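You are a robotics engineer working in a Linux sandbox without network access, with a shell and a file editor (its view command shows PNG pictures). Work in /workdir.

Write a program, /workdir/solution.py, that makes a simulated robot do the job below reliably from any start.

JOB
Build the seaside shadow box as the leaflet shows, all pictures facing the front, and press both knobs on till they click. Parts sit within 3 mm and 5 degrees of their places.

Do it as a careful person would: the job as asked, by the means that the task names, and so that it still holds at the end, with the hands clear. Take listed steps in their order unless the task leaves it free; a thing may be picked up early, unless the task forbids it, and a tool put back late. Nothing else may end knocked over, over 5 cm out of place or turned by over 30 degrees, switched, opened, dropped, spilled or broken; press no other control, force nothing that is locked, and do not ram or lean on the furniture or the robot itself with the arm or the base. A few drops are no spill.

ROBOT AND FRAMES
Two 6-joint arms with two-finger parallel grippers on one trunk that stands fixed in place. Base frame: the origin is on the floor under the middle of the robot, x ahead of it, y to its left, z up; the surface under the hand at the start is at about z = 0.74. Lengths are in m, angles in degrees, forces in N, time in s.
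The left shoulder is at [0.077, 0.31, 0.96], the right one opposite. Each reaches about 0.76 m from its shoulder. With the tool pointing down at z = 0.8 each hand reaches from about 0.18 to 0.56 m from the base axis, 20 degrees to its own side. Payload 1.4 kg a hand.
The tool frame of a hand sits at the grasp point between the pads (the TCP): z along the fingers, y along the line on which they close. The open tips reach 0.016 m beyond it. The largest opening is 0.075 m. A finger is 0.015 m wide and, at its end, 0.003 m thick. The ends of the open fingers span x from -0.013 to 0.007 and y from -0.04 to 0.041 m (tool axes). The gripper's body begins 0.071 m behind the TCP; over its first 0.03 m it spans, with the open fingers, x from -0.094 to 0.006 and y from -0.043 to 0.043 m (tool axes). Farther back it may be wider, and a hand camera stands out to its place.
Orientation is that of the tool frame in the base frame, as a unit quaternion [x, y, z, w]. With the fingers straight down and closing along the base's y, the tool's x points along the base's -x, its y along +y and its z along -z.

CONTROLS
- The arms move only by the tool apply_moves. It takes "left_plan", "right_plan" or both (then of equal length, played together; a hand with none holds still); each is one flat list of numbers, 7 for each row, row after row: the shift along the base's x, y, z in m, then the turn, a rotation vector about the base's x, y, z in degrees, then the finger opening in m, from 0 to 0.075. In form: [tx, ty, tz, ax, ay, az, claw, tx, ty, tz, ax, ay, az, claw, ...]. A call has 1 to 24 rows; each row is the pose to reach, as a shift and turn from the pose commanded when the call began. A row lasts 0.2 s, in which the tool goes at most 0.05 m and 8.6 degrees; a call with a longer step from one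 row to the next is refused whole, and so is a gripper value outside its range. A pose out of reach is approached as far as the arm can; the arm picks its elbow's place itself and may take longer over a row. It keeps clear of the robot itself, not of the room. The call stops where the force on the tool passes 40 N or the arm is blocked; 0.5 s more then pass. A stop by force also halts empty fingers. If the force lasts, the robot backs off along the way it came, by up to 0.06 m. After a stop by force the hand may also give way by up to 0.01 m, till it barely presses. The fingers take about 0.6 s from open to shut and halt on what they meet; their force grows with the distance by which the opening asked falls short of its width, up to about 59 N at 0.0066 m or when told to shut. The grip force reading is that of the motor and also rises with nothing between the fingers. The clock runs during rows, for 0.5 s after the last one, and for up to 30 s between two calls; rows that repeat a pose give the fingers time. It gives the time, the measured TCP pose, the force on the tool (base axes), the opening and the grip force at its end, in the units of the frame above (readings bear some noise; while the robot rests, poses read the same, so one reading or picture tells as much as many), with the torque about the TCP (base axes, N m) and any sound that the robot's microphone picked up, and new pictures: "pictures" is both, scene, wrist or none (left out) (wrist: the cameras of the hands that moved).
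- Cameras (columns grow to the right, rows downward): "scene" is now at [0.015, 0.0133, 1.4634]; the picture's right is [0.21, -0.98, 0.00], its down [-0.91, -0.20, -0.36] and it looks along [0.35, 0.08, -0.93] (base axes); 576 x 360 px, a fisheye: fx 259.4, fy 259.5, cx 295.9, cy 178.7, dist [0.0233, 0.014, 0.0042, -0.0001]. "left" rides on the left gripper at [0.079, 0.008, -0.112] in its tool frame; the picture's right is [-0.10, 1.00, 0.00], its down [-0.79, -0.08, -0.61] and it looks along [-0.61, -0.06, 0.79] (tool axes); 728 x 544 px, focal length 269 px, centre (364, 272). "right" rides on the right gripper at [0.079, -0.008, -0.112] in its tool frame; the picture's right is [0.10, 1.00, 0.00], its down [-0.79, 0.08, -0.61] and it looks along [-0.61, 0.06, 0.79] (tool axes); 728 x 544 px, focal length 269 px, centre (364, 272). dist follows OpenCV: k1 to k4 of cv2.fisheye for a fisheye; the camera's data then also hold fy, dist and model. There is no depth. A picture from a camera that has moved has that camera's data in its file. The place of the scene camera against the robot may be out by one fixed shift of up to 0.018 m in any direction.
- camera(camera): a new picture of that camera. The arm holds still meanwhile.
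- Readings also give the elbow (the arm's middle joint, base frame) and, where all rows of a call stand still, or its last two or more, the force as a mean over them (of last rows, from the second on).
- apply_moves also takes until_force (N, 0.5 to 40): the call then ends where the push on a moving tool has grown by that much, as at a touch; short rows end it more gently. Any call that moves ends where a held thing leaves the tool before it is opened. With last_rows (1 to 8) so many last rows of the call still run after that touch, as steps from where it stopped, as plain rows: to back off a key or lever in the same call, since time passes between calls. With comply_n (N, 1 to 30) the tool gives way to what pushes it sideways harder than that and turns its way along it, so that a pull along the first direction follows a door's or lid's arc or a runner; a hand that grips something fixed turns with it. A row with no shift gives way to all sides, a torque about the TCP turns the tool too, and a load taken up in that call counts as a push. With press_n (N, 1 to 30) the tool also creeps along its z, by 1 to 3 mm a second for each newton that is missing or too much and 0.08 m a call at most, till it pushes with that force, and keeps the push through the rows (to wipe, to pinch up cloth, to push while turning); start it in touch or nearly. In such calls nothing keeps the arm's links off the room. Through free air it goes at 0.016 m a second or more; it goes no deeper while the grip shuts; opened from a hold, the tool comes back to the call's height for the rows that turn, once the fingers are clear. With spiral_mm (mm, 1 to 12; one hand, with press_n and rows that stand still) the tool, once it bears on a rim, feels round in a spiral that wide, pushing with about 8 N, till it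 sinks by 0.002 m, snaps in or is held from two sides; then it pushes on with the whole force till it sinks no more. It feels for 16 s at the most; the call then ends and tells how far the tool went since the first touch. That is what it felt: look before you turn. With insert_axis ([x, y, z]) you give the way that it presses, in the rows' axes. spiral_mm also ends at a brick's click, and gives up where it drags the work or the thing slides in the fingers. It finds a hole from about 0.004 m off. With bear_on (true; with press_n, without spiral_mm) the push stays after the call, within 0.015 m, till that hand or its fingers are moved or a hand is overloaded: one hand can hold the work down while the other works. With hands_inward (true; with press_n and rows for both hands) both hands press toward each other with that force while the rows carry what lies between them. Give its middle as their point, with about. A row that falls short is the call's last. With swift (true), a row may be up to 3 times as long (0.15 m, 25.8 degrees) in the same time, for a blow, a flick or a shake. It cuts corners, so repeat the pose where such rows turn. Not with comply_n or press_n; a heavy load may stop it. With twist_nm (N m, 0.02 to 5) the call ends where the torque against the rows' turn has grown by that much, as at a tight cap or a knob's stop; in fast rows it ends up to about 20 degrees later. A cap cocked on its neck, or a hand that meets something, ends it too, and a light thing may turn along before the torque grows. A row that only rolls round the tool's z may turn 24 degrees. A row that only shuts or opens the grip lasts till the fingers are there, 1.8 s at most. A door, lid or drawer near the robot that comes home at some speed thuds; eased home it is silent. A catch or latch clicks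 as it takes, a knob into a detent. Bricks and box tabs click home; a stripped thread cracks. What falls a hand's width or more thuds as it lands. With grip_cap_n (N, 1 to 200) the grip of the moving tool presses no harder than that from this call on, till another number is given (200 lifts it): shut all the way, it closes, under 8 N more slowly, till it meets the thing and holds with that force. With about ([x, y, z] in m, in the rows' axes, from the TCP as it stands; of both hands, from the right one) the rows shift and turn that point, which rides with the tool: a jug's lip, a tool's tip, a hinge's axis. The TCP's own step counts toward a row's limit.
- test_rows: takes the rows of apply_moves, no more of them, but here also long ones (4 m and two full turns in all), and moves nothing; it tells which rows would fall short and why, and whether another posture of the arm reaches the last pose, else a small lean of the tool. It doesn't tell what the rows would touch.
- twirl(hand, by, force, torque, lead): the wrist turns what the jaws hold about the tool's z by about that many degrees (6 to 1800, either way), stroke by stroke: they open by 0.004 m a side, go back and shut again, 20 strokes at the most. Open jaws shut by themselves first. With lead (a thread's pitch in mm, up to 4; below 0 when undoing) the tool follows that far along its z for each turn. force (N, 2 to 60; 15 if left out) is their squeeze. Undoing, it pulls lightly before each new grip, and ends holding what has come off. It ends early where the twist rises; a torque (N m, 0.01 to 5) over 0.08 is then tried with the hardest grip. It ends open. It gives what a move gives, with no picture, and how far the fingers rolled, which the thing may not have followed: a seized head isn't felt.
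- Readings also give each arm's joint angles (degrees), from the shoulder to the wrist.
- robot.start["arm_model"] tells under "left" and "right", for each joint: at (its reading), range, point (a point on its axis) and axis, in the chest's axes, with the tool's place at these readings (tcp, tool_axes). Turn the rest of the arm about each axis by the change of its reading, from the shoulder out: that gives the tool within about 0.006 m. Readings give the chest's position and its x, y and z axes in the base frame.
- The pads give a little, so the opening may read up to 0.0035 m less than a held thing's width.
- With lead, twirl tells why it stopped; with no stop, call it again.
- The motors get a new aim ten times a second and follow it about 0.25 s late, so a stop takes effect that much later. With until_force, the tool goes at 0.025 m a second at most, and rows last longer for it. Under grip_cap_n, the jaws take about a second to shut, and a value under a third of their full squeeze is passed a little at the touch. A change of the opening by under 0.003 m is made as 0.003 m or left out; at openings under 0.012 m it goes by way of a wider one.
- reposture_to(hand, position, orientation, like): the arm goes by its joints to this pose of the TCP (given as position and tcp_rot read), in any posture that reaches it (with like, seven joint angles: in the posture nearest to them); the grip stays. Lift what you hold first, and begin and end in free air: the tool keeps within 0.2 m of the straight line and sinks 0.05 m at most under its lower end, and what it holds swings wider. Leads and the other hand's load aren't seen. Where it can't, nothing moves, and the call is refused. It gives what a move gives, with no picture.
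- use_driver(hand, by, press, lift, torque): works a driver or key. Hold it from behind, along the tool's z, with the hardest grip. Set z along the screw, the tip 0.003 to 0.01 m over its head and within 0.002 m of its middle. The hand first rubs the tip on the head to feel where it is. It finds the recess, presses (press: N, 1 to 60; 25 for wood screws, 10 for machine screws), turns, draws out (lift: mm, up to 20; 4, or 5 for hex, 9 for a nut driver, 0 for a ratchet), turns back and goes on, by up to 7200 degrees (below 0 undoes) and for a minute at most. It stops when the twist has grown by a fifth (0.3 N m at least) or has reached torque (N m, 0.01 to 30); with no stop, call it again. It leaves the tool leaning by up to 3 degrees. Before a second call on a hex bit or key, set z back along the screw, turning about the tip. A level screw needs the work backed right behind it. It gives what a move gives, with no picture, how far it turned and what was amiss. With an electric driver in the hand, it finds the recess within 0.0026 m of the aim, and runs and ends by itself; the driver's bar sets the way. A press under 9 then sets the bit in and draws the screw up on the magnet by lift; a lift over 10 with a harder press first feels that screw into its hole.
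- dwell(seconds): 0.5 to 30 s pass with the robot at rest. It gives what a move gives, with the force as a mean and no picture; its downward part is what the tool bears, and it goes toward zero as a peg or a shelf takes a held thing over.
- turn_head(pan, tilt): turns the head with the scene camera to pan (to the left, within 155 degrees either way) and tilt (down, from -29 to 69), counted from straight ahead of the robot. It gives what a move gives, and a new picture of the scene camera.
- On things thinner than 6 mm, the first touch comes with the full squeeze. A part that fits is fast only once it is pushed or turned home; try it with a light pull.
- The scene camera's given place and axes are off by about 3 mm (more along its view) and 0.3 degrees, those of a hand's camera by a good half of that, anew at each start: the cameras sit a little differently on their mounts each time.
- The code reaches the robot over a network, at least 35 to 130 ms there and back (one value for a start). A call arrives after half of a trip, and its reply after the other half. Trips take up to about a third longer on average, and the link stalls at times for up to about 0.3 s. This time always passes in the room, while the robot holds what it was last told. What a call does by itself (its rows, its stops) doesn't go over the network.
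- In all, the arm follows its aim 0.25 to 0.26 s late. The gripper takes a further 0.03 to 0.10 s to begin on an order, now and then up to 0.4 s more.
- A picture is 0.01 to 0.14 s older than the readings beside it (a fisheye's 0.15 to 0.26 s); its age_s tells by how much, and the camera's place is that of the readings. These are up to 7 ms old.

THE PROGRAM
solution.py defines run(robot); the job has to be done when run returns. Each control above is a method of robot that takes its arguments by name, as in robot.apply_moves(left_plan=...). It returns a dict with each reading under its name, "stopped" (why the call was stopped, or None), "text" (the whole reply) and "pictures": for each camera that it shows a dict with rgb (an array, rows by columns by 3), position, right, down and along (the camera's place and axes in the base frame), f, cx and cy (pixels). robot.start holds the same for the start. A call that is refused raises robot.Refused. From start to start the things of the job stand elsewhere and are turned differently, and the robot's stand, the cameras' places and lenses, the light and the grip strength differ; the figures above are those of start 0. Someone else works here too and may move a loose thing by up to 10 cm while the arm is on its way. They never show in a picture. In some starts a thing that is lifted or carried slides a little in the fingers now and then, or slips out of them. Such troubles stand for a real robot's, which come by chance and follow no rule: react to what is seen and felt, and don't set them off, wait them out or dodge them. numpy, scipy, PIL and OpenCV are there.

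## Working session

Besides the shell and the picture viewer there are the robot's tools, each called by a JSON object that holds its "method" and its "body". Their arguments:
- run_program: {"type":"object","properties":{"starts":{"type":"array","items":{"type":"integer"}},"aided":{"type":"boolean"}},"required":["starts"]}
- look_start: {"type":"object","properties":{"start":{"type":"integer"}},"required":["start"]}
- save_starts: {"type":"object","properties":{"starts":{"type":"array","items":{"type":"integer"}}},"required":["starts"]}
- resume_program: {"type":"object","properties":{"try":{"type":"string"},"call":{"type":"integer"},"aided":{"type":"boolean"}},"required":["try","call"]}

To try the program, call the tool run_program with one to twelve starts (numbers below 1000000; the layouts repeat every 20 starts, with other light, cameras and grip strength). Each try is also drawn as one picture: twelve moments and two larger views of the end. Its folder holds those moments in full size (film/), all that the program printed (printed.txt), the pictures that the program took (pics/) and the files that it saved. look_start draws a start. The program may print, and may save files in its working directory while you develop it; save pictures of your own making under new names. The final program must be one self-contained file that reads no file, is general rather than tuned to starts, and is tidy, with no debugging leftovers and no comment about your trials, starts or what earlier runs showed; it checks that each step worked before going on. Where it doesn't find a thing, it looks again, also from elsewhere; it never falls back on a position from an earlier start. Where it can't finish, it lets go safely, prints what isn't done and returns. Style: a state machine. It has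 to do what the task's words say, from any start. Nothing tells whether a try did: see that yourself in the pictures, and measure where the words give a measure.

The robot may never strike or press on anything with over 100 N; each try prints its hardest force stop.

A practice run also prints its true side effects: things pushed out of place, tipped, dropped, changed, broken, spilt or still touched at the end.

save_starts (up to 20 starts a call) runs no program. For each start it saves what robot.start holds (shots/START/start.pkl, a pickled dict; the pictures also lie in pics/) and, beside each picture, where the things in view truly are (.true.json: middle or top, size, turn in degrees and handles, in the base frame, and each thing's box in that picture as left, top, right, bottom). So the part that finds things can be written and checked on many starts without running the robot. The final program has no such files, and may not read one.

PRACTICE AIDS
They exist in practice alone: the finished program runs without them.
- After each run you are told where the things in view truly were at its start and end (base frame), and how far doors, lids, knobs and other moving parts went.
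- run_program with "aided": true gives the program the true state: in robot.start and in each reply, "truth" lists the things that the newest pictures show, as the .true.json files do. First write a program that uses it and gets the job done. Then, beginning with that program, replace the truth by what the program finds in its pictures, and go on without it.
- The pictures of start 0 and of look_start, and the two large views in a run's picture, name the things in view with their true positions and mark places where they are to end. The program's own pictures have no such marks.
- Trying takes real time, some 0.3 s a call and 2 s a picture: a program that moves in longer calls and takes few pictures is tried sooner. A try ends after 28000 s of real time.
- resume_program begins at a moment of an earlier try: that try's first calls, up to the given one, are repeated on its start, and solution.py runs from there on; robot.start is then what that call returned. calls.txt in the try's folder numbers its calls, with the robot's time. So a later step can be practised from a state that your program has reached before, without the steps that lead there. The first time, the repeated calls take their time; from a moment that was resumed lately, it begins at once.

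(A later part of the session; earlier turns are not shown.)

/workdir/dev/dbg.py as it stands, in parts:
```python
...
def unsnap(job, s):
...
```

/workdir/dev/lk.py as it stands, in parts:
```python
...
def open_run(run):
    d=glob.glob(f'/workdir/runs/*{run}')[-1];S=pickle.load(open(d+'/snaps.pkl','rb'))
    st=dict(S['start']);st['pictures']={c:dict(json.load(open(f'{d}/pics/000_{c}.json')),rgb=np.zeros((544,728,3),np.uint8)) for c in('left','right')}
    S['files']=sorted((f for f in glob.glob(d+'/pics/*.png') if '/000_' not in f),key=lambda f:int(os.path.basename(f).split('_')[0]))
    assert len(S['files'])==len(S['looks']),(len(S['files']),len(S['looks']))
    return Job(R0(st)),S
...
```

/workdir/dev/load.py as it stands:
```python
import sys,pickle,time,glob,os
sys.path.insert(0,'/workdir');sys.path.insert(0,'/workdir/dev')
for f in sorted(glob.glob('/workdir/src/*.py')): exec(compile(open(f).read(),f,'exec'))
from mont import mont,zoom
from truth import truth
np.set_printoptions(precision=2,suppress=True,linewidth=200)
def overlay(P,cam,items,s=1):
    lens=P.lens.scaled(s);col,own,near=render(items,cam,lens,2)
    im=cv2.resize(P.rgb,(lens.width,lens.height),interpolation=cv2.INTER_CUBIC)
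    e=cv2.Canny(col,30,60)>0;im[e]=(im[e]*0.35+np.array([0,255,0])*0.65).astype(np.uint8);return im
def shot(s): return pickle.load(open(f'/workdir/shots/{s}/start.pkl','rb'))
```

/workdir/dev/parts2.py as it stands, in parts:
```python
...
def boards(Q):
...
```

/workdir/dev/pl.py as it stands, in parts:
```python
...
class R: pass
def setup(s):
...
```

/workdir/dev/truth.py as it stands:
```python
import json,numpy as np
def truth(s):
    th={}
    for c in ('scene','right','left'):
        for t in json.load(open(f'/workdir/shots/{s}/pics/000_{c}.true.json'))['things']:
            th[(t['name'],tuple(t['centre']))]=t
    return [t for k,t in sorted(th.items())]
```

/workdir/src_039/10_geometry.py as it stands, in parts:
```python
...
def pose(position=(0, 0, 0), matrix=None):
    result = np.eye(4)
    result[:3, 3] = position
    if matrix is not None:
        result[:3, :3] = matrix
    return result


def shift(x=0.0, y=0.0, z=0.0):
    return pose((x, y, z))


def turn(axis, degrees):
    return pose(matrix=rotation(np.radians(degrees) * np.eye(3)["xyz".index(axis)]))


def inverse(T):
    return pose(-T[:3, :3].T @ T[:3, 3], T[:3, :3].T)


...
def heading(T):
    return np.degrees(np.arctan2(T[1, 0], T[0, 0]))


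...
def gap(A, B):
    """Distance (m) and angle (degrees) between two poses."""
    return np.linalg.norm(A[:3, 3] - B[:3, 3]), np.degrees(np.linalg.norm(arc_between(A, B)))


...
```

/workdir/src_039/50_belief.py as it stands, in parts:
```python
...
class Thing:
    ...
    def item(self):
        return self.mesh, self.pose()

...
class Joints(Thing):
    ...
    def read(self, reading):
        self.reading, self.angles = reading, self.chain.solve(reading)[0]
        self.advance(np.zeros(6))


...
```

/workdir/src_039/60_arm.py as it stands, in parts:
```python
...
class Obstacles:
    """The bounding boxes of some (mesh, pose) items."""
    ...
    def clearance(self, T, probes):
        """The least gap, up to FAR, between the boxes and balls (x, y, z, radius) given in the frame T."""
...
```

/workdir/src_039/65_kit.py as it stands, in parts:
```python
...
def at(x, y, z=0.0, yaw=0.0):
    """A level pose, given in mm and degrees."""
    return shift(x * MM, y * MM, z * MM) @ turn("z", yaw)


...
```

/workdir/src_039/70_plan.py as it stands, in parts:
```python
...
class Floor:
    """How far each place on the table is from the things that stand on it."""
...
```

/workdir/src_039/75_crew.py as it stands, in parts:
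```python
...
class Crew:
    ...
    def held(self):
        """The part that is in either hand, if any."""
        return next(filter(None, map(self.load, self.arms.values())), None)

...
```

```bash
cd /workdir; grep -B8 -A22 "TROUBLE" runs/039_start85/log.txt | cut -c1-190;  grep -B6 -A22 "TROUBLE" runs/039_start99/log.txt | cut -c1-190
```

```text
 558 1645   reach right (0.307 -0.453 0.796) (2.5 0.3 -0.6)(0.5 0.1 0.2) q (-29 26 118 37 89 -27) off (0.4 0.0 0.3 -0.8 1.2 -0.9) w41.8
 559 1646   look#144R panel board  500:1.00:1.00 d3.3 (1.2 -1.7 -1.9)(-0.7 -0.7 0.1) err(0 2 -1) y-0.5 t0/0 
 559 1646     spot back knob 141:1.00 d1.0 (-1.3 -0.4 -0.1)(0.0 -0.0 -0.0) err(0 3 -0) y33.0 t0/0 => 
 559 1646   settle 0 (0.3 -0.9 0.2)(-0.2 0.6 0.2) -> (0.3 -0.9 0.2)(-0.2 0.6 0.2)
 560 1648   glide (2.0 -1.4 1.7)(-0.5 -0.4 -0.1) w41.8 F(-0.6 0.4 0.7) T(0.04 -0.01 0.01)
 561 1650   look#145R panel board  500:0.99:0.99 d1.3 (-0.6 -0.2 0.0)(-0.1 -0.1 0.1) err(0 2 -1) y-0.4 t0/0 
 561 1650   seek back knob False (0.304 -0.453 0.747) -0 err(-77 -36 -0) y17.0 t0/0
 561 1650     spot back knob 158:0.00 d0.9 (0.0 0.0 0.0)(0.0 0.0 0.0) err(-77 -36 -0) y17.0 t0/0 => 
 561 1650 TROUBLE the back knob is not in sight
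 561 1650 STATE recover back knob 
 562 1651   jaws 28.1 (0.0 0.0 0.0)(0.0 -0.0 -0.0) F(0.1 -0.1 -0.2) T(0.00 -0.04 0.00)
 563 1652   jaws 41.8 (-0.0 -0.0 0.1)(0.0 0.0 -0.0) F(-0.6 0.2 0.9) T(0.05 0.02 0.00)
 564 1654   glide (-1.3 -0.5 0.5)(0.2 0.3 0.1) w41.8 F(-0.6 -0.7 -1.1) T(0.02 -0.01 0.03)
 564 1654 STATE survey back knob 
 565 1657   reach right (0.186 -0.480 0.990) (1.6 -0.0 -1.6)(0.6 -0.1 0.1) q (-55 -1 103 79 90 1) off (0.3 0.0 0.3 -0.9 0.8 -0.9) w41.8
 566 1659   seek back knob True (0.381 -0.417 0.747) 0 err(0 0 -0) y17.0 t0/0
 566 1659 STATE pick back knob x0 lean0 yaw-150
 568 1665   reach right (0.383 -0.416 0.796) (-0.9 0.5 -0.8)(-0.1 0.2 0.0) q (-16 34 104 43 89 -44) off (0.4 0.0 0.3 -0.9 0.8 -0.9) w41.8
 569 1667   look#147R panel board  500:0.86:0.77 d3.4 (-1.5 -0.0 -1.0)(-0.3 -0.4 0.2) err(1 3 -1) y-0.2 t0/0 
 569 1667     spot back knob 138:1.00 d2.5 (-0.6 2.1 0.0)(-0.0 -0.0 -0.0) err(0 3 -0) y17.0 t0/0 => 
 570 1668   settle 1 (0.4 3.4 -1.0)(-0.4 0.6 0.1) -> (0.9 -1.3 0.9)(-0.6 -0.6 -0.0)
 571 1669   glide (-1.7 -1.3 -0.3)(-0.2 -0.0 -0.2) w41.8 F(0.2 -0.9 0.7) T(0.02 0.01 0.03)
 572 1671   look#148R panel board  500:0.86:0.88 d1.3 (-0.3 -0.1 -0.3)(-0.1 -0.1 0.1) err(1 3 -1) y-0.2 t0/0 
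 572 1671     spot back knob 161:1.00 d0.8 (-0.2 0.0 -0.0)(0.0 -0.0 -0.0) err(0 3 -0) y17.0 t0/0 => 
 575 1674   settle 3 (-1.9 -1.1 -2.5)(-0.2 0.1 -0.1) -> (-1.1 0.4 -0.0)(0.1 -0.2 0.1)
 576 1676   jaws 16.6 (0.5 0.4 -0.3)(0.0 0.0 -0.0) F(1.2 -0.3 1.1) T(0.01 -0.03 0.03)
 577 1679   glide (0.5 -0.8 1.5)(0.1 -0.1 -0.0) w16.6 F(1.1 0.1 -1.4) T(-0.01 -0.03 -0.01)
 577 1679 STATE carry back knob 
 579 1689   reach right (0.311 -0.121 0.902) (-1.8 -1.3 2.1)(0.2 -0.0 -0.2) q (43 10 112 58 89 -84) off (0.3 0.0 0.3 -0.9 0.7 -0.9) w16.6
 580 1691   look#149R box  500:0.84:0.77 d3.3 (-0.5 -1.6 -0.0)(-0.6 -0.0 0.0) err(-0 4 0) y0.1 t0/0 BAD:surf 168:0.18,beach huts 184:0.37,big wheel 50:0.38,sky 166:0.04
 581 1693   look#150R box  500:0.85:0.77 d0.3 (-0.0 -0.0 0.1)(-0.0 0.0 0.0) err(0 4 0) y0.1 t0/0 BAD:surf 168:0.20,beach huts 183:0.36,boat 142:0.34,sky 166:0.04
 507 1469     spot top frame 500:0.88 d0.9 (-0.1 0.1 0.0)(-0.0 0.1 -0.1) err(4 -3 -1) y0.3 t4/4 => 
 509 1471   settle 2 (-0.9 -0.7 -3.2)(-0.2 0.1 -0.1) -> (0.9 0.3 1.2)(0.4 -0.4 -0.2)
 510 1473   jaws 13.2 (-0.5 1.6 0.1)(-0.5 -0.2 0.2) F(-0.5 -0.1 0.8) T(-0.03 0.04 0.01)
 511 1476   glide (0.9 -0.1 0.9)(-0.1 -0.2 -0.0) w13.2 F(-0.5 -0.2 -2.0) T(0.02 -0.01 0.03)
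 511 1476 STATE carry top frame 
 512 1481    TEXT ['stopped in row 8 (right hand): the held thing left the tool; the commanded pose is now the measured one']
 513 1482 TROUBLE the right arm was stopped: stopped in row 8 (right hand): the held thing left the tool; the commanded pose is now the measured one
 513 1482 STATE recover top frame 
 514 1484   jaws 27.9 (-0.3 -0.2 -0.1)(0.1 -0.1 -0.1) F(0.3 0.4 -0.1) T(-0.03 0.02 0.00)
 515 1485   jaws 0.0 (-0.1 0.0 0.0)(0.0 -0.0 -0.0) F(0.1 -0.1 -0.2) T(0.00 0.00 0.01)
 516 1486   jaws 12.1 (-0.0 -0.1 0.0)(0.0 -0.0 -0.0) F(-0.2 -0.1 0.0) T(-0.02 0.02 -0.02)
 516 1486 STATE survey top frame 
 518 1491   reach right (0.186 -0.480 0.990) (1.1 1.2 0.3)(0.4 0.3 -0.2) q (-53 -2 105 80 89 1) off (0.5 -0.1 0.1 -2.9 1.1 1.5) w12.1
 519 1494   seek top frame True (0.364 -0.165 0.748) -6 err(3 -3 0) y0.4 t1/0
 519 1494 STATE pick top frame x0 lean-15 yaw180
 521 1501   reach right (0.361 -0.164 0.807) (-0.3 0.4 0.8)(-0.1 -0.2 -0.2) q (24 23 119 27 96 27) off (0.5 -0.1 0.1 -2.9 1.1 1.5) w38.1
 522 1503   look#138R panel board  500:0.96:0.91 d3.1 (0.7 -0.1 -0.9)(-0.1 -0.1 0.1) err(5 -2 -0) y0.3 t0/0 
 522 1503     spot top frame 500:0.88 d2.8 (0.7 0.2 -0.7)(-0.3 0.7 0.2) err(4 -3 -0) y0.6 t0/0 => (-194.4 13.6 -96.6)(-0.0 0.2 -94.8)
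 522 1503   settle 0 (1.0 -0.1 -1.0)(-0.5 0.7 0.0) -> (1.0 -0.1 -1.0)(-0.5 0.7 0.0)
 523 1505   glide (0.4 0.1 1.3)(0.1 -0.3 -0.1) w38.1 F(-1.0 -0.4 0.8) T(0.02 0.04 -0.06)
 524 1507   look#139R panel board  500:0.85:0.87 d1.3 (0.4 -0.2 -0.4)(-0.1 0.1 -0.0) err(4 -2 -0) y0.3 t0/0 BAD:sky 155:0.04
 524 1507     spot top frame 500:0.88 d1.1 (0.0 -0.0 -0.1)(0.0 0.1 -0.0) err(4 -3 -1) y0.5 t0/0 => (-194.4 13.5 -96.7)(0.0 0.2 -94.8)
 524 1507   settle 0 (0.5 -0.2 -0.9)(0.1 -0.1 -0.2) -> (0.5 -0.2 -0.9)(0.1 -0.1 -0.2)
 525 1510   jaws 13.2 (0.1 -0.0 -0.0)(0.0 0.0 0.1) F(-0.4 -0.4 0.9) T(-0.11 0.05 0.01)
 526 1513   glide (1.0 0.3 2.5)(0.2 -0.4 -0.1) w13.2 F(-0.4 0.3 -2.5) T(0.04 -0.04 -0.02)
 526 1513 STATE carry top frame 
 528 1526   reach right (0.380 0.026 0.906) (0.3 -1.5 0.4)(-0.1 -0.4 0.1) q (45 43 62 68 79 -44) off (0.5 -0.1 0.1 -3.0 1.1 1.5) w13.2
 529 1528   look#140R box  500:0.55:0.81 d3.6 (-2.0 -0.4 1.8)(-0.3 0.3 0.1) err(4 -3 0) y0.3 t0/0 
 530 1531   look#141R box  500:0.54:0.80 d0.4 (0.0 0.0 0.0)(-0.0 0.0 -0.0) err(4 -3 0) y0.2 t0/0 
```

```bash
cd /workdir; for r in 026_start36 027_start42 027_start45 035_start74 035_start75 039_start99; do echo == $r; grep -B8 -A14 "TROUBLE the right arm was stopped: stopped in row" runs/$r/log.txt | grep "reach\|STATE\|seek\|TEXT" | cut -c1-140; done; python3 - <<'EOF'
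import pickle,numpy as np
exec(open('/workdir/dev/lk.py').read().split("if __name__")[0])
for r in "035_start74 035_start75 039_start99".split():
    job,S=open_run(r)
    for s in S['states']:
        if s['state']=='recover':
            unsnap(job,s);p=job.held();print(r,p.name,p.pose()[:3,3].round(3),'holder',(p.board.pose()@p.holder)[:3,3].round(3))
EOF
```

```text
== 026_start36
 449 1359 STATE carry top frame 
 450 1363    TEXT ['stopped in row 4 (right hand): the held thing left the tool; the commanded pose is now the measured one']
 451 1365 STATE recover top frame 
 454 1369 STATE survey top frame 
 456 1374   reach right (0.186 -0.480 0.990) (0.7 0.9 0.7)(0.4 0.6 0.1) q (-54 -0 103 79 89 3) off (0.1 0.1 0.1 -2.8 1.1 -1.8) w12.0
 457 1378   seek top frame True (0.355 -0.329 0.755) -93 err(-2 2 -1) y0.1 t0/0
 457 1378 STATE pick top frame x0 lean-15 yaw180
 459 1385   reach right (0.355 -0.326 0.814) (-1.3 0.5 1.7)(0.4 -0.2 0.1) q (-6 20 121 41 104 89) off (0.1 0.1 0.1 -2.8 1.1 -1.8) w38.1
== 027_start42
 519 1409 STATE carry back knob 
 520 1412    TEXT ['stopped in row 6 (right hand): the held thing left the tool; the commanded pose is now the measured one']
 521 1414 STATE recover back knob 
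 524 1417 STATE survey back knob 
 525 1421   reach right (0.186 -0.480 0.990) (3.1 -0.1 -0.0)(-0.0 -0.6 -0.1) q (-57 -3 105 78 88 1) off (0.8 0.1 0.5 0.1 2.1 -1.4) w11.9
 526 1424   seek back knob True (0.310 -0.531 0.747) -0 err(3 -8 -0) y28.0 t0/0
 526 1424 STATE pick back knob x0 lean0 yaw-165
 527 1429   reach right (0.312 -0.531 0.796) (0.0 -0.6 0.4)(0.2 -0.1 -0.0) q (-38 32 108 40 88 -51) off (0.7 0.1 0.5 0.1 2.1 -1.4) w42.0
== 027_start45
 471 1432 STATE carry top frame 
 472 1437    TEXT ['heard: thud', 'stopped in row 10 (right hand): the held thing left the tool; the commanded pose is now the measured one'
 473 1438 STATE recover top frame 
 476 1442 STATE survey top frame 
 477 1446   reach right (0.186 -0.480 0.990) (1.3 0.4 1.0)(0.2 -0.1 -0.1) q (-55 -2 105 78 89 1) off (0.3 -0.0 0.1 -0.8 1.2 -0.8) w11.8
 478 1449   seek top frame True (0.257 -0.329 0.752) -82 err(1 -5 3) y-0.3 t7/8
 478 1449 STATE pick top frame x0 lean0 yaw180
 479 1454   reach right (0.254 -0.330 0.811) (1.2 0.9 0.1)(0.2 -0.2 -0.0) q (-22 -4 151 27 86 62) off (0.4 -0.0 0.1 -0.8 1.2 -0.8) w38.1
== 035_start74
 522 1564 STATE carry back knob 
 523 1568    TEXT ['stopped in row 8 (right hand): the held thing left the tool; the commanded pose is now the measured one']
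 524 1569 STATE recover back knob 
 527 1572 STATE survey back knob 
 529 1577   reach right (0.186 -0.480 0.990) (0.3 -0.3 -0.7)(0.1 -0.2 -0.2) q (-59 -4 105 76 91 -5) off (0.3 -0.1 0.3 3.2 -0.6 0.8) w11.9
 530 1580   seek back knob True (0.465 -0.537 0.747) 0 err(9 -1 -0) y3.0 t0/0
 530 1581 STATE pick back knob x0 lean0 yaw-120
 532 1587   reach right (0.465 -0.536 0.796) (-0.5 0.1 -0.5)(-0.2 0.3 0.0) q (-26 49 77 51 90 -87) off (0.2 -0.1 0.3 3.2 -0.6 0.8) w42.1
== 035_start75
 534 1604 STATE carry back knob 
 535 1609    TEXT ['heard: thud', 'stopped in row 16 (right hand): the held thing left the tool; the commanded pose is now the measured one'
 536 1610 STATE recover back knob 
 539 1613 STATE survey back knob 
 541 1619   reach right (0.186 -0.480 0.990) (-0.4 -0.1 0.1)(0.1 0.1 -0.4) q (-58 -3 104 74 89 -3) off (0.2 -0.2 0.1 4.4 1.0 -0.2) w12.0
 542 1623   seek back knob True (0.543 -0.225 0.747) 0 err(-1 -1 -0) y-71.0 t0/0
 542 1623 STATE pick back knob x-0 lean-15 yaw165
 544 1630   reach right (0.540 -0.225 0.796) (1.0 0.5 -1.1)(-0.1 0.1 0.0) q (9 48 77 37 95 23) off (0.2 -0.2 0.1 4.4 1.0 -0.2) w42.0
== 039_start99
 511 1476 STATE carry top frame 
 512 1481    TEXT ['stopped in row 8 (right hand): the held thing left the tool; the commanded pose is now the measured one']
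 513 1482 STATE recover top frame 
 516 1486 STATE survey top frame 
 518 1491   reach right (0.186 -0.480 0.990) (1.1 1.2 0.3)(0.4 0.3 -0.2) q (-53 -2 105 80 89 1) off (0.5 -0.1 0.1 -2.9 1.1 1.5) w12.1
 519 1494   seek top frame True (0.364 -0.165 0.748) -6 err(3 -3 0) y0.4 t1/0
 519 1494 STATE pick top frame x0 lean-15 yaw180
 521 1501   reach right (0.361 -0.164 0.807) (-0.3 0.4 0.8)(-0.1 -0.2 -0.2) q (24 23 119 27 96 27) off (0.5 -0.1 0.1 -2.9 1.1 1.5) w38.1
035_start74 back knob [ 0.47 -0.5   0.81] holder [ 0.45 -0.56  0.75]
035_start75 back knob [ 0.54 -0.19  0.85] holder [ 0.53 -0.42  0.75]
039_start99 top frame [ 0.36 -0.16  0.86] holder [ 0.36 -0.16  0.75]
```

```bash
cd /workdir; sed -n '/^def knob_mesh/,/^def /p;/^def lid_mesh/,/^def /p' src/40_parts.py; cat src/55_view.py
```

```text
def lid_mesh():
    mesh, top = Mesh(), LID_THICKNESS
    for s in (-1, 1):
        mesh.block((-88, 88), (44 * s, 62 * s), (0, top), WALNUT, WALNUT_TOP)
        mesh.block((68 * s, 88 * s), (-44, 44), (0, top), WALNUT, WALNUT_TOP)
        mesh.block((70 * s, 83.3 * s), (-7, 7), (top, 17), WALNUT)
    for x, y in PINS:
        mesh.face([(*corner, top + 0.05) for corner in disc(x, y, 3.5)], (50, 34, 24), (0, 0, 1))
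    return mesh.block((-83, 83), (-7, 7), (17, 27.3), WALNUT, WALNUT_TOP)


def knob_mesh():
def knob_mesh():
    return Mesh().drum(0, 0, (0, 14.3), (9, 9), RED, False).drum(0, 0, (14.3, 17), (9, 6.6), (195, 52, 54))


def leaflet_mesh():
# ---------------------------------------------------------------------------
# Seeing: fitting the belief to one picture, and searching it for a thing
# ---------------------------------------------------------------------------
class Match:
    """How well a thing's edges lay on a picture: the number of points, and the share that agreed."""

    def __init__(self, agreement=()):
        self.agreement, self.count = agreement, len(agreement)
        self.share = float(np.mean(agreement)) if self.count else 0.0
        self.seen = self.count >= 10 and self.share >= 0.4
        self.clear = self.seen and self.share >= 0.55
        self.missing = self.count >= 20 and not self.seen


def pooled(matches):
    return Match(np.concatenate([match.agreement for match in matches]))


def overall(matches):
    """The share of all the matched things' points that agreed."""
    return pooled(matches.values()).share


def witnessed(matches, thing):
    """A thing's Match. If it lies in deep shadow, the things that ride on it may tell better that it is there."""
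    together = pooled([match for other, match in matches.items() if other.rides_on(thing)])
    return together if together.share > matches[thing].share and matches[thing].share > 0.15 else matches[thing]


class View:
    """One picture, the camera that took it, and a function that lists the items that may hide parts of it."""

    def __init__(self, belief, picture, camera, screens=list):
        self.belief, self.picture, self.camera, self.screens, self.fields = belief, picture, camera, screens, {}

    def corners(self, thing):
        """Some of the thing's corners that lie in the picture, in the camera's frame."""
        lens, corners = self.picture.lens, thing.mesh.packed().corners
        points = apply(inverse(self.camera.pose()) @ thing.pose(), corners[::1 + len(corners) // 60])
        pixels = lens.project(points)
        return points[(points[:, 2] > 0.03) & (pixels >= 0).all(1) & (pixels < (lens.width, lens.height)).all(1)]

    def doubt(self, thing):
        """How many pixels the thing may be off in the picture (one standard deviation)."""
        points, moves = self.corners(thing), self.belief.slopes_from(self.camera, thing)
        if not len(points):
            return 0.0
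        spread = moves @ self.belief.spread @ moves.T
        rows = [pixel_slopes(points, axis, self.picture.lens.f) for axis in np.eye(2)]
        return np.sqrt(max(((slopes @ spread) * slopes).sum(1).mean() for slopes in rows))

    def field(self, shrink):
        """The directions of the picture's edges, and the nearness of what may screen them."""
        if shrink not in self.fields:
            lens, real = self.picture.level(shrink)
            screening = cv2.dilate(render(self.screens(), self.camera.pose(), lens, 1)[2], disc_kernel(2))
            self.fields[shrink] = np.dstack([direction_field(real), screening])
        return self.fields[shrink]

    def slide(self, things, move, reach, shrink):
        """Draws the things, after a move, and slides the drawing over the picture by up to reach pixels.

        Gives the best score, the shift in pixels, and the middle of the things' edges in the
        camera's frame; or None if they are not in view.
        """
        lens, camera = self.picture.level(shrink)[0], self.camera.pose()
        items = [(thing.mesh, move @ thing.pose()) for thing in things]
        window = window_round(items, camera, lens, 3)
        if window is None:
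            return None
        crop = lens.cropped(*window)
        colour, owner, nearness = render(items, camera, crop)
        own = (owner >= 0).astype(np.uint8)
        template = direction_field(features(colour)) * cv2.dilate(own, disc_kernel(1))[..., None]
        weight = (template ** 2).sum(2)
        v, u = np.nonzero((weight > 0.3) & (own > 0))
        if len(u) < 8:
            return None
        r, (x0, y0, x1, y1) = int(np.ceil(reach / shrink)), window
        area = np.pad(self.field(shrink), ((r, r), (r, r), (0, 0)))[y0:y1 + 2 * r, x0:x1 + 2 * r]
        area *= area[..., 6:] < BEHIND * nearness[v, u].mean()
        scores = sum(cv2.matchTemplate(area[..., k:k + 3].copy(), template[..., k:k + 3].copy(), cv2.TM_CCORR)
                     for k in (0, 3))
        _, best, _, place = cv2.minMaxLoc(scores / weight.sum())
        middle = crop.rays([[u.mean(), v.mean()]])[0] / nearness[v, u].mean()
        return best, (np.array(place) - r) * float(shrink), middle

    def span(self, thing, place):
        """The thing's size in the picture, in pixels, if it were at a pose."""
        return thing.mesh.size() * self.picture.lens.f / gap(place, self.camera.pose())[0]

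    def rough_step(self, things, axis):
        """A first step that lays the things roughly on the picture, by a turn about an axis and a shift."""
        lens, camera, place = self.picture.lens, self.camera.pose(), things[0].pose()
        moves = self.belief.slopes_from(self.camera, things[0])
        turning = axis @ camera[:3, :3] @ moves[3:]
        count = int(np.degrees(np.sqrt(turning @ self.belief.spread @ turning)))
        reach, shrink = min(3 * self.doubt(things[0]), 90), 2 if self.span(things[0], place) > 180 else 1
        best, step = -np.inf, np.zeros(len(turning))
        for angle in np.radians(2.5) * np.arange(-count, count + 1):
            spin = pose(place[:3, 3], rotation(axis * angle)) @ shift(*-place[:3, 3])
            found = self.slide(things, spin, reach, shrink)
            if found and found[0] > best:
                best, pixels, middle = found
                before = apply(inverse(spin @ camera) @ camera, middle)
                rows = np.vstack([pixel_slopes(before, np.eye(2), lens.f) @ moves, turning])
                surprise = np.r_[(lens.project(middle) - lens.project(before))[0] + pixels, angle]
                step = self.belief.gain(rows, (0.7, 0.7, np.radians(0.7))) @ surprise
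        return step

    def study(self, things, others=(), doubt=None, axis=None):
        """Fits the belief to the things' edges, the first thing being the main one. Gives each thing's Match.

        doubt is how many pixels that thing may be off, and axis the one about which it may be turned the most.
        """
        belief, matches = self.belief, {thing: Match() for thing in things}
        things = [thing for thing in things if len(self.corners(thing))]
        if not things:
            return matches
        before, prior = belief.state(), np.linalg.inv(belief.spread)
        step, information = np.zeros(len(prior)), 0
        if doubt is None:
            doubt = self.doubt(things[0])
            if doubt > 3.5:
                step = self.rough_step(things, self.camera.pose()[:3, 2] if axis is None else axis)
        levels = [(2, 4), (1, 3), (1, 2)]
        if self.span(things[0], things[0].pose()) < 120:
            levels = [(1, 4), (1, 3), (1, 2)]
        elif doubt > 2.5:
            levels = [(4, 4), (2, 4), (2, 3), (1, 3), (1, 2)]
        for shrink, reach in levels:
            belief.restore(before)
            belief.advance(step)
            camera = self.camera.pose()
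            edges = Edges(self.picture, camera, [thing.item() for thing in things],
                          [thing.item() for thing in others], self.screens(), shrink, reach)
            if not edges.count:
                continue
            maps = np.array([belief.slopes_from(self.camera, thing) for thing in things])
            blurs = [self.blur(thing) for thing in things]
            result = edges.solve(maps, blurs, prior, step, [True] * len(things))
            if (shrink, reach) == levels[-1]:
                matches.update({thing: Match(result[2][edges.item == k]) for k, thing in enumerate(things)})
                result = edges.solve(maps, blurs, prior, step, [matches[thing].seen for thing in things])
                information = result[1]
            step = result[0]
        belief.restore(before)
        if any(match.seen for match in matches.values()):
            belief.advance(step)
            belief.spread = np.linalg.inv(prior + information)
        return matches

    def blur(self, thing):
        """The spread of a thing's pose that one picture leaves, for faults of the lens and of the model.

        The size of a small thing's outline tells little of its distance.
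        """
        place = inverse(self.camera.pose()) @ thing.pose()
        root = adjoint(place) * sigmas(0.1 + 0.25 * np.linalg.norm(place[:3, 3]) / self.picture.lens.f / MM, 0.08)
        away = np.r_[place[:3, 3] * (6 * MM / thing.mesh.size()) ** 2, 0, 0, 0]
        return root @ root.T + np.outer(away, away)

    def on_level(self, pixels, z):
        """Where the rays through the pixels meet a height."""
        camera = self.camera.pose()
        rays = self.picture.lens.rays(pixels) @ camera[:3, :3].T
        return camera[:3, 3] + rays * ((z - camera[2, 3]) / np.minimum(rays[:, 2], -0.05))[:, None]

    def slid(self, things, guess, distance, shrink):
        """The best match of the things when the first is slid over its level from a guess: score and pose."""
        camera, lens = self.camera.pose(), self.picture.lens
        reach = min(distance * lens.f / gap(guess, camera)[0], 120)
        found = self.slide(things, guess @ inverse(things[0].pose()), reach, shrink)
        if not found:
            return -1.0, guess
        middle = apply(camera, found[2])
        return found[0], shift(*self.on_level(lens.project(found[2]) + found[1], middle[2])[0] - middle) @ guess

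    def search(self, things, guesses, distance, sigma, others=(), keep=4):
        """Seeks the first thing, with those riding on it, within a distance of the guessed poses.

        If it is found the belief takes it in. Gives its Match.
        """
        belief, thing = self.belief, things[0]
        span = self.span(thing, guesses[0]) if guesses else 0
        shrink = 4 if span > 200 else 2 if span > 50 else 1
        ranked = sorted((self.slid(things, guess, distance, shrink) for guess in guesses), key=lambda pair: -pair[0])
        ranked = sorted((self.slid(things, guess, 0.02, max(shrink // 2, 1)) for _, guess in ranked[:3 * keep]),
                        key=lambda pair: -pair[0])
        before, tried = belief.state(), []
        best = 0, Match(), before
        for _, guess in ranked:
            if len(tried) < keep and not any(within(guess, other, 0.01, 8) for other in tried):
                tried.append(guess)
                belief.restore(before)
                belief.put(thing, None, guess, sigma)
                matches = self.study(things, others, doubt=3 if shrink > 2 else 0)
                if witnessed(matches, thing).seen and overall(matches) > best[0]:
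                    best = overall(matches), witnessed(matches, thing), belief.state()
        belief.restore(best[2])
        return best[1]

    def red_spots(self, z, diameter):
        """The places, on a level, of red patches of about that size."""
        rgb = cv2.GaussianBlur(self.picture.rgb, (0, 0), 0.7).astype(np.float32)
        red = (rgb[..., 0] > 1.75 * rgb[..., 1] + 8) & (rgb[..., 0] > 1.6 * rgb[..., 2] + 8)
        count, _, stats, middles = cv2.connectedComponentsWithStats(red.astype(np.uint8))
        if count < 2:
            return []
        places, camera = self.on_level(middles[1:], z), self.camera.pose()
        across = diameter * self.picture.lens.f / ((places - camera[:3, 3]) @ camera[:3, 2])
        fill = stats[1:, cv2.CC_STAT_AREA] / across ** 2
        return list(places[(fill > 0.2) & (fill < 2.6)])
```

```bash
cd /workdir; cat dev/mock.py; cat dev/load.py
```

```text
"""Kinematic stand-in robot for catching plain errors: usage mock.py START"""
import sys,os;os.makedirs('/tmp/mock'+sys.argv[1],exist_ok=True);os.chdir('/tmp/mock'+sys.argv[1])
exec(open('/workdir/dev/pl.py').read().split("if __name__")[0])
exec(compile(open('/workdir/dev/dbg.py').read(),'dbg.py','exec'))
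class Mock:
    Refused=RuntimeError
    def __init__(s,n):
        s.start=shot(n);s.kit,s.arms,_=setup(n);rng=np.random.default_rng(n);s.held={};s.rep=dict(s.start)
        for k,a in s.arms.items():
            a.joints.offsets=rng.normal(0,1,6)*[.3,.4,.4,2,2,3];g=shift(.38,.31*a.outward,.8)@DOWN;a.joints.read(g);a.shoulder.local=shift(*g[:3,3]-a.joints.local[:3,3]);a.note(s.start);a.cmd=a.joints.reading
    def reply(s):
        r=dict(s.rep);r.update(stopped=None,text='snap' if STATES[-1]['state']==('press' if len(JOB[0].todo)>1 else 'poke') else '',pictures={})
        for k,a in s.arms.items():
            q=a.joints.angles;r[k+'_position']=a.cmd[:3,3];r[k+'_tcp_rot']=Rotation.from_matrix(a.cmd[:3,:3]).as_quat();r[k+'_joint angles']=np.insert(q,2,0);r[k+'_width']=a.width
        return r
    def apply_moves(s,**k):
        for side,a in s.arms.items():
            if side+'_plan' not in k:continue
            P=np.reshape(k[side+'_plan'],(-1,7));assert len(P)<=24;d=np.diff(P,axis=0,prepend=P[:1]*0)
            assert np.linalg.norm(d[:,:3],axis=1).max()<0.05 and np.linalg.norm(d[:,3:6],axis=1).max()<8.6
            a.cmd=pose(a.cmd[:3,3]+P[-1,:3],rotation(np.radians(P[-1,3:6]))@a.cmd[:3,:3]);q,sp=a.chain.solve(a.cmd);a.joints.read(a.cmd)
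            if sp<0:log('MOCK unreachable',sp)
            j=JOB[0];h=s.held.get(side)
            if P[-1,6]==0 and STATES[-1]['state']=='poke':a.width=0
            elif P[-1,6]==0 and h is None:
                mover=STATES[-1]['state']=='drag';name=(j.mover if mover else j.part).name;t=[t for t in s.kit.things() if t.name==name][0]
                if 'knob' in name:t=min(s.kit.knobs,key=lambda t:gap(t.pose(),a.pose())[0])
                s.held[side]=(t,inverse(a.pose())@t.pose(),mover);a.width=a.opening_before-PICK_GAP if mover else t.thickness-0.0006
            elif P[-1,6]>0:
                a.width=a.opening_before=P[-1,6]
                if h and not h[2]:
                    h[0].parent=s.kit.box;h[0].local=j.fitting.seat
                    if h[0].name=='big wheel' and not j.pinched:
                        for t,ang in ((s.kit.parts[1],-4.6),(s.kit.parts[4],4.6),(h[0],-4.6)):t.local=t.seat@turn('x',ang)
                s.held[side]=None
            elif h[2]:h[0].local=levelled(a.pose()@h[1])
            else:h[0].parent=a.tool;h[0].local=h[1]
        r=s.reply()
        if k.get('pictures'):r['pictures']=s.camera('left' if 'left_plan' in k else 'right')['pictures']
        return r
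    def dwell(s,seconds):return s.reply()
    def draw(s,cam,lens,hands):
        im=render([t.item() for t in s.kit.things()]+hands,cam,lens)[0];return cv2.GaussianBlur(im,(0,0),0.5)
    def camera(s,camera):
        a=s.arms[camera];c=dict(s.start['pictures'][camera]);C=a.cmd@a.camera.local
        c.update(position=C[:3,3],right=C[:3,0],down=C[:3,1],along=C[:3,2]);c['rgb']=s.draw(a.camera.pose(),hand_picture(c).lens,[i for b in s.arms.values() for i in b.items()+b.links()])
        return {'pictures':{camera:c},'text':''}
    def turn_head(s,pan,tilt):
        r=s.reply();c=dict(s.start['pictures']['scene']);P,C=overhead_picture(c);P.rgb=s.draw(shift(.005,-.008,.004)@C,P.lens,[]);globals()['overhead_picture']=lambda c:(Picture(P.rgb,P.lens),C)
        r['pictures']={'scene':c};return r
run(Mock(int(sys.argv[1])))
import sys,pickle,time,glob,os
sys.path.insert(0,'/workdir');sys.path.insert(0,'/workdir/dev')
for f in sorted(glob.glob('/workdir/src/*.py')): exec(compile(open(f).read(),f,'exec'))
from mont import mont,zoom
from truth import truth
np.set_printoptions(precision=2,suppress=True,linewidth=200)
def overlay(P,cam,items,s=1):
    lens=P.lens.scaled(s);col,own,near=render(items,cam,lens,2)
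    im=cv2.resize(P.rgb,(lens.width,lens.height),interpolation=cv2.INTER_CUBIC)
    e=cv2.Canny(col,30,60)>0;im[e]=(im[e]*0.35+np.array([0,255,0])*0.65).astype(np.uint8);return im
def shot(s): return pickle.load(open(f'/workdir/shots/{s}/start.pkl','rb'))
```

```bash
cd /workdir; cat dev/pl.py; cat dev/truth.py; python3 - <<'EOF'
exec(open('/workdir/dev/pl.py').read().split("if __name__")[0])
for n in range(20):
    kit,arms,_=setup(n);L,R=[b.pose() for b in kit.boards.values()];B=kit.box.pose();F=kit.leaflet.pose()
    f=lambda T:'%.3f %6.3f %4.0f'%(T[0,3],T[1,3],heading(T))
    g=lambda T:'%4.0f %4.0f %4.0f'%((inverse(R)@T)[0,3]*1e3,(inverse(R)@T)[1,3]*1e3,heading(inverse(R)@T))
    print('%2d'%n,'L',f(L),'R',f(R),'B',f(B),'F',f(F),'| lid',g(kit.lid.pose()),'k',*[g(k.pose())[:9] for k in kit.knobs])
EOF
```

```text
exec(open('/workdir/dev/load.py').read())
class R: pass
def setup(s):
    rb=R();rb.start=shot(s);belief=Belief();arms={k:Arm(rb,belief,k) for k in('left','right')};kit=Kit(belief)
    T={}
    for t in truth(s):T.setdefault(t['name'],[]).append(t)
    def lp(t,z=0.74): return shift(t['centre'][0],t['centre'][1],z)@turn('z',t['yaw'])
    kit.box.local=lp(T['shadow box frame'][0])
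    kit.boards['left'].local=lp(T['big wheel cutout'][0])@at(-15,-10);kit.boards['right'].local=lp(T['sky panel'][0])@at(30,-115)
    kit.lid.local=lp(T['top frame'][0],T['top frame'][0]['centre'][2]-0.014)
    for k,t in zip(kit.knobs,T['corner knob']):k.local=lp(t,0.747)
    b=kit.box.local;mid=(kit.boards['left'].local+kit.boards['right'].local)/2
    kit.leaflet.local=shift(max(mid[0,3]+0.18,b[0,3]+0.11),mid[1,3],0.74)@turn('z',-90)
    kit.unknown=[]
    pl=Planner(kit,arms);pl.homes={b:b.pose() for b in kit.boards.values()}
    for a,sg in zip(arms.values(),(1,-1)):
        a.joints.offsets=np.array(eval(os.environ.get('OFF','[0]*6')),float);g=shift(.38,.31*a.outward,.8)@DOWN;a.joints.read(g);a.shoulder.local=shift(*g[:3,3]-a.joints.local[:3,3])
        g=shift(0.186,0.48*sg,0.99)@turn('z',55*sg)@DOWN;a.joints.read(g)
    return kit,arms,pl
def fmt(T): return '(%.2f,%.2f,%.0f)'%(T[0,3],T[1,3],heading(T))
def drag(pl,thing,goal):
    for k in range(4):
        tr=pl.track(thing,goal);h=pl.haul(thing,tr)
        if not h: print(' NOHAUL',end='');return
        print(' [%s %s t%.0f n%d room%.0f]'%(thing.name[:3],h[0].side[0],h[2]*1000,h[3],pl.floor(thing).clearance(thing,tr).min()*1000),end='')
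        thing.local=tr[h[3]-1]
        if h[3]==len(tr):break
    print('->'+fmt(thing.local),end='')
if __name__=='__main__':
  LOOK=len(sys.argv)>2
  for s in map(int,sys.argv[1].split(',')):
    t0=time.time();kit,arms,pl=setup(s);print('==',s,fmt(kit.box.local),end=' ')
    stand=np.eye(4);shifts=0
    for i,part in enumerate(kit.parts):
        for it in range(7):
            g=None
            if shifts<5 and not within(kit.box.pose(),stand,0.015,8):
                stand=kit.box.pose();t1=time.time();goal=pl.box_goal(kit.parts[i:],3+2*shifts+len(kit.with_riders(kit.box)));print(' ARR%.0fs'%(time.time()-t1),end='')
                if goal is not None: shifts+=1;drag(pl,kit.box,goal)
                continue
            if np.isinf(pl.pick_costs(part,6.5).min()):
                g=pl.board_goal(part.board,kit.parts[i:])
                if g is not None:
                    print(' pull%.0f'%(gap(g,part.board.local)[0]*1000),end='')
                    for p in (kit.lid,*kit.knobs):
                        if part.side=='right':kit.belief.attach(p,part.board)
                    drag(pl,part.board,g);continue
                print(' NOPULL',end='')
            g=pl.grip_for(part)
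            if g:break
            goal=pl.box_goal(kit.parts[i:])
            if goal is None: print(' NOGOAL',part.name,end='');break
            drag(pl,kit.box,goal)
        if isinstance(g,tuple):
            G=g[0];c=pl.seat_option(part,inverse(G))
            tool=kit.box.pose()@c[1]@G;print(' %s(%.0f,%.0f,s%.0f,o%.0f/%.0f)'%(part.name[:3],apply(G,PINCH)[0]*1000,np.degrees(np.arcsin(G[2,0])),arms[part.side].solve([tool,shift(z=c[2])@tool])[1].min(),(pl.opening(part,part.pose()@G,g[1])-part.thickness)*1000,(pl.opening(part,tool,g[1])-part.thickness)*1000),end='')
            if part.thickness<0.005 and LOOK:
                a=arms[part.side];o=[x for x in arms.values() if x is not a][0];keep=a.joints.reading;part.parent,part.local=a.tool,inverse(G);a.width,a.opening=0.003,0
                seated=kit.box.pose()@c[1]@G;hv=max([z for z in np.arange(c[2],0.1325-c[1][2,3],0.005) if a.solve(shift(z=z)@seated)[1]>4],default=c[2])
                a.joints.read(shift(z=hv)@seated);t1=time.time();L=pl.lookouts(o,a,part,seated)
                if L:
                    moved=gap(L[0],o.pose())[0]>1e-4;o.joints.read(L[0]);v=o.camera.pose()[:3,3]-apply(part.pose(),(0,0,part.height/2));d=np.linalg.norm(v)
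                    print('{%s f%.2f d%.2f n%d}'%('M' if moved else '',-v@part.pose()[:3,1]/d,d,len(L)),end='')
                else: print('{NOLOOK}',end='')
                a.joints.read(keep);a.width=a.opening=0.022
        else: print(' FAIL',part.name,end='')
        part.parent,part.local=kit.box,part.seat
    print(' %.0fs'%(time.time()-t0))
import json,numpy as np
def truth(s):
    th={}
    for c in ('scene','right','left'):
        for t in json.load(open(f'/workdir/shots/{s}/pics/000_{c}.true.json'))['things']:
            th[(t['name'],tuple(t['centre']))]=t
    return [t for k,t in sorted(th.items())]
 0 L 0.382  0.240  -92 R 0.385 -0.397  -91 B 0.357 -0.117  119 F 0.564 -0.078  -90 | lid  -52  -83 -128 k   85  -83   99   79Traceback (most recent call last):
  File "<stdin>", line 3, in <module>
  File "<string>", line 4, in setup
TypeError: 'numpy.ndarray' object is not callable
```

```bash
cd /workdir; python3 - <<'EOF'
exec(open('/workdir/dev/pl.py').read().split("if __name__")[0])
for n in range(20):
    kit,arms,_=setup(n);L,Q=[b.pose() for b in kit.boards.values()];B=kit.box.pose();F=kit.leaflet.pose()
    f=lambda T:'%.3f %6.3f %4.0f'%(T[0,3],T[1,3],heading(T))
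    g=lambda T:'%4.0f %4.0f %4.0f'%((inverse(Q)@T)[0,3]*1e3,(inverse(Q)@T)[1,3]*1e3,heading(inverse(Q)@T))
    m=(L+Q)/2
    print('%2d'%n,'mid %.3f %6.3f'%tuple(m[:2,3]),'L-R %4.0f %4.0f'%tuple((L-Q)[:2,3]*1e3),'%4.0f %4.0f'%(heading(L),heading(Q)),'B %4.0f %4.0f %4.0f'%(*((B-m)[:2,3]*1e3),heading(B)),'| lid',g(kit.lid.pose()),'k',*[g(k.pose())[:9] for k in kit.knobs])
EOF
```

```text
 0 mid 0.384 -0.078 L-R   -4  637  -92  -91 B  -27  -39  119 | lid  -52  -83 -128 k   85  -83   99   79
 1 mid 0.488 -0.133 L-R    9  613  -92  -83 B   39   -7  -23 | lid  -57  -68   54 k  104  -86   94  -36
 2 mid 0.339 -0.115 L-R   -2  607  -88  -92 B   39   33  -69 | lid -115  -50  -87 k  107  -27  106   81
 3 mid 0.378 -0.125 L-R   41  632  -89  -92 B   66    3  -64 | lid  -38  -99   69 k  111  -57  122   -5
 4 mid 0.426  0.059 L-R   44  579  -91  -91 B   36   28  -83 | lid  -93 -108  -14 k  104  -85  104  -20
 5 mid 0.387 -0.036 L-R   -7  578  -91  -84 B   36  -35  174 | lid  -17 -138 -180 k  121  -98  105  -21
 6 mid 0.477 -0.147 L-R   14  585  -88  -88 B   35  -25   33 | lid  -51  -88  -89 k  125  -80  118  -37
 7 mid 0.331 -0.061 L-R   18  637  -87  -83 B   54    5  139 | lid -114  -71 -105 k  105  -59  105  -21
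 8 mid 0.438  0.039 L-R   -8  579  -92  -91 B   37   36  -93 | lid  -58  -83 -140 k  107  -85   87   75
 9 mid 0.429  0.010 L-R   13  655  -89  -92 B   27  -23 -132 | lid  -93  -75  -87 k  103 -106   98   60
10 mid 0.470 -0.113 L-R   17  636  -89  -88 B   -1   13   57 | lid -107  -58  165 k  103  -87   86   24
11 mid 0.439 -0.051 L-R    5  596  -86  -88 B   40   13 -143 | lid  -74  -66 -124 k   92  -56  107   85
12 mid 0.431 -0.014 L-R   33  649  -88  -93 B   65   11 -161 | lid -100 -104  102 k  104  -86  121  -36
13 mid 0.415  0.056 L-R   28  545  -87  -91 B   35   17 -158 | lid  -66 -105  175 k  106  -84   90   10
14 mid 0.427 -0.117 L-R    5  657  -92  -88 B   31  -15   50 | lid  -18 -116  168 k  121   16  102   67
15 mid 0.485 -0.033 L-R  -10  594  -87  -90 B   26    8  -19 | lid  -86  -83   84 k   86  -78   88   76
16 mid 0.427 -0.047 L-R   24  632  -94  -93 B   67   16  -92 | lid  -28  -60    0 k   87  -29   88   15
17 mid 0.424 -0.097 L-R   17  604  -96  -85 B   34   26 -120 | lid  -47  -76  -35 k   98   27  111   96
18 mid 0.383 -0.042 L-R    2  651  -94  -81 B  -13   22   -5 | lid  -61  -92  -86 k   97  -58  113   10
19 mid 0.479  0.035 L-R   39  591  -90  -92 B  105   23  -89 | lid -104  -79  -95 k   94  -26  107   65
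```

```bash
cd /workdir; python3 - <<'EOF'
s=open('dev/pl.py').read()
s=s.replace("""def setup(s):
    rb=R();rb.start=shot(s);""","""def fuzz(kit,seed):
    u=np.random.default_rng(seed).uniform;L,Q=kit.boards.values()
    while True:
        m=np.array([u(.32,.50),u(-.15,.07)]);d=np.array([u(-.015,.048),u(.54,.66)])
        L.local=shift(*(m+d/2),.74)@turn('z',u(-97,-84));Q.local=shift(*(m-d/2),.74)@turn('z',u(-96,-81))
        kit.box.local=shift(m[0]+u(-.03,.105),m[1]+u(-.04,.04),.74)@turn('z',u(-180,180))
        if Floor([L.item(),Q.item()],0).clearance(kit.box,kit.box.local)>.008:break
    while True:
        kit.lid.local=Q.local@at(u(-118,-15),u(-140,-45),16,u(-180,180))
        for k in kit.knobs:k.local=Q.local@at(u(84,125),u(-108,98),7)
        o=Obstacles([p.item() for p in kit.parts[9:11]])
        if gap(*[k.local for k in kit.knobs])[0]>.04 and o.clearance(kit.lid.local,kit.lid.skin)>.012 and min(Obstacles([kit.lid.item()]+[p.item() for p in kit.parts[9:11]]).clearance(k.local,k.skin) for k in kit.knobs)>.012 and Obstacles([kit.box.item()]).clearance(kit.lid.local,kit.lid.skin)>.01:break
def setup(s):
    seed,s=s,s%20
    rb=R();rb.start=shot(s);""")
s=s.replace("    b=kit.box.local;mid","    if seed>=1000:fuzz(kit,seed)\n    b=kit.box.local;mid")
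s=s.replace("a.joints.offsets=np.array(eval(os.environ.get('OFF','[0]*6')),float);","a.joints.offsets=np.array(eval(os.environ.get('OFF','[0]*6')),float)+(seed>=1000)*np.random.default_rng(seed+sg).normal(0,1,6)*[.4,.3,.3,2.8,1.8,2.5];")
open('dev/pl.py','w').write(s)
m=open('dev/mock.py').read().replace("s.start=shot(n);","s.start=shot(n%20);");open('dev/mock.py','w').write(m)
EOF
export OMP_NUM_THREADS=1 OPENBLAS_NUM_THREADS=1
(timeout 560 python3 dev/pl.py $(seq -s, 1000 1049) > /tmp/fa.txt 2>&1 &) ; timeout 560 python3 -u dev/pl.py $(seq -s, 1050 1099) > /tmp/fb.txt 2>&1; sleep 3; cat /tmp/fa.txt /tmp/fb.txt | grep -c "^=="; grep -h "FAIL\|NO[A-Z]\|Error" /tmp/fa.txt /tmp/fb.txt | cut -c1-900
```

```text
90
== 1004 (0.31,-0.12,-81)  ARR5s [box r t16 n37 room24]->(0.31,-0.08,-0) ARR2s NOPULL [box r t16 n37 room32]->(0.31,-0.08,15) ARR2s NOPULL [box r t16 n37 room32]->(0.31,-0.08,7) NOPULL [box r t16 n37 room32]->(0.31,-0.08,15) NOPULL [box r t16 n37 room32]->(0.31,-0.08,7) FAIL surf NOPULL [box r t16 n37 room32]->(0.31,-0.08,15) NOPULL [box r t16 n37 room32]->(0.32,-0.10,15) ARR2s NOPULL [box r t16 n37 room40]->(0.32,-0.10,23) NOPULL [box r t16 n37 room40]->(0.32,-0.10,15) NOPULL [box r t16 n37 room40]->(0.32,-0.10,23) NOPULL [box r t16 n37 room40]->(0.32,-0.10,15) FAIL beach huts boa(0,-15,s18,o24/18) wav(0,0,s15,o24/8) pie(-12,0,s25,o24/12) lig(0,-15,s27,o24/18) big(0,-15,s26,o24/24) lef(0,-15,s18,o24/24) rig(0,-30,s31,o24/18) sky(0,-15,s26,o24/8) pan(0,0,s12,o24/24) top(0,0,s24,o24/24) fro(0,0,s30,o24/24) bac(0,0,s19,o24/24) 38s
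== 1009 (0.38,-0.08,-170)  ARR6s [box r t16 n37 room26]->(0.31,-0.06,-142) ARR2s NOPULL [box r t16 n37 room26]->(0.31,-0.06,-150) NOPULL [box r t16 n37 room26]->(0.31,-0.06,-142) NOPULL [box r t16 n37 room26]->(0.31,-0.06,-150) NOPULL [box r t16 n37 room26]->(0.31,-0.06,-142) NOPULL [box r t16 n37 room26]->(0.31,-0.06,-150) FAIL surf bea(0,0,s22,o24/12) boa(0,0,s32,o24/8) wav(0,0,s24,o24/8) pie(-12,0,s21,o24/12) lig(0,-15,s20,o24/18) big(0,0,s10,o24/24) lef(0,-15,s15,o24/24) rig(0,-15,s20,o24/24) sky(0,0,s11,o24/8) pan(0,-15,s26,o24/24) top(0,0,s24,o24/24) fro(0,0,s18,o24/24) bac(0,0,s31,o24/24) 26s
== 1022 (0.40,0.04,-130)  ARR6s sur(18,-15,s25,o24/24) bea(0,0,s26,o24/12) boa(0,0,s31,o24/24) wav(0,0,s27,o24/8) pie(-12,0,s21,o24/8) lig(0,0,s20,o24/12) big(0,0,s11,o24/24) lef(0,-15,s17,o24/24) rig(0,-15,s19,o24/24) sky(0,-30,s39,o24/8) pan(0,-30,s41,o24/24) NOPULL [box l t4 n37 room8]->(0.30,0.03,-98) ARR2s NOPULL [box l t4 n37 room47]->(0.30,0.03,-82) ARR2s NOPULL [box l t4 n37 room52]->(0.30,0.03,-90) NOPULL [box l t4 n37 room52]->(0.30,0.03,-82) NOPULL [box l t4 n37 room52]->(0.30,0.03,-90) FAIL top frame fro(0,15,s17,o24/24) bac(0,0,s24,o24/24) 28s
== 1027 (0.34,-0.06,-165)  ARR5s [box r t16 n37 room20]->(0.31,-0.03,-142) ARR2s NOPULL sur(0,-15,s25,o24/24) bea(0,0,s26,o24/12) boa(0,-15,s30,o24/18) wav(0,0,s31,o24/8) pie(-12,0,s28,o24/8) lig(0,-15,s27,o24/18) big(0,0,s18,o24/24) lef(0,-15,s23,o24/24) rig(0,-15,s22,o24/24) sky(0,0,s9,o24/8) pan(0,-15,s27,o24/24) top(12,0,s21,o24/24) fro(0,0,s17,o24/24) bac(-0,0,s32,o24/24) 10s
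== 1092 (0.43,-0.04,-42)  ARR6s [box r t16 n37 room4]->(0.33,-0.03,38) ARR3s NOPULL sur(0,-30,s14,o24/24) bea(0,0,s27,o24/12) boa(0,0,s29,o24/8) wav(0,0,s28,o24/8) pie(-12,0,s31,o24/8) lig(0,0,s30,o24/12) big(0,0,s27,o24/24) lef(0,-15,s20,o24/24) rig(0,-15,s21,o24/24) sky(0,-15,s23,o24/8) pan(0,-15,s25,o24/24) top(0,0,s15,o24/24) fro(0,0,s28,o24/24) bac(0,0,s9,o24/24) 12s
```

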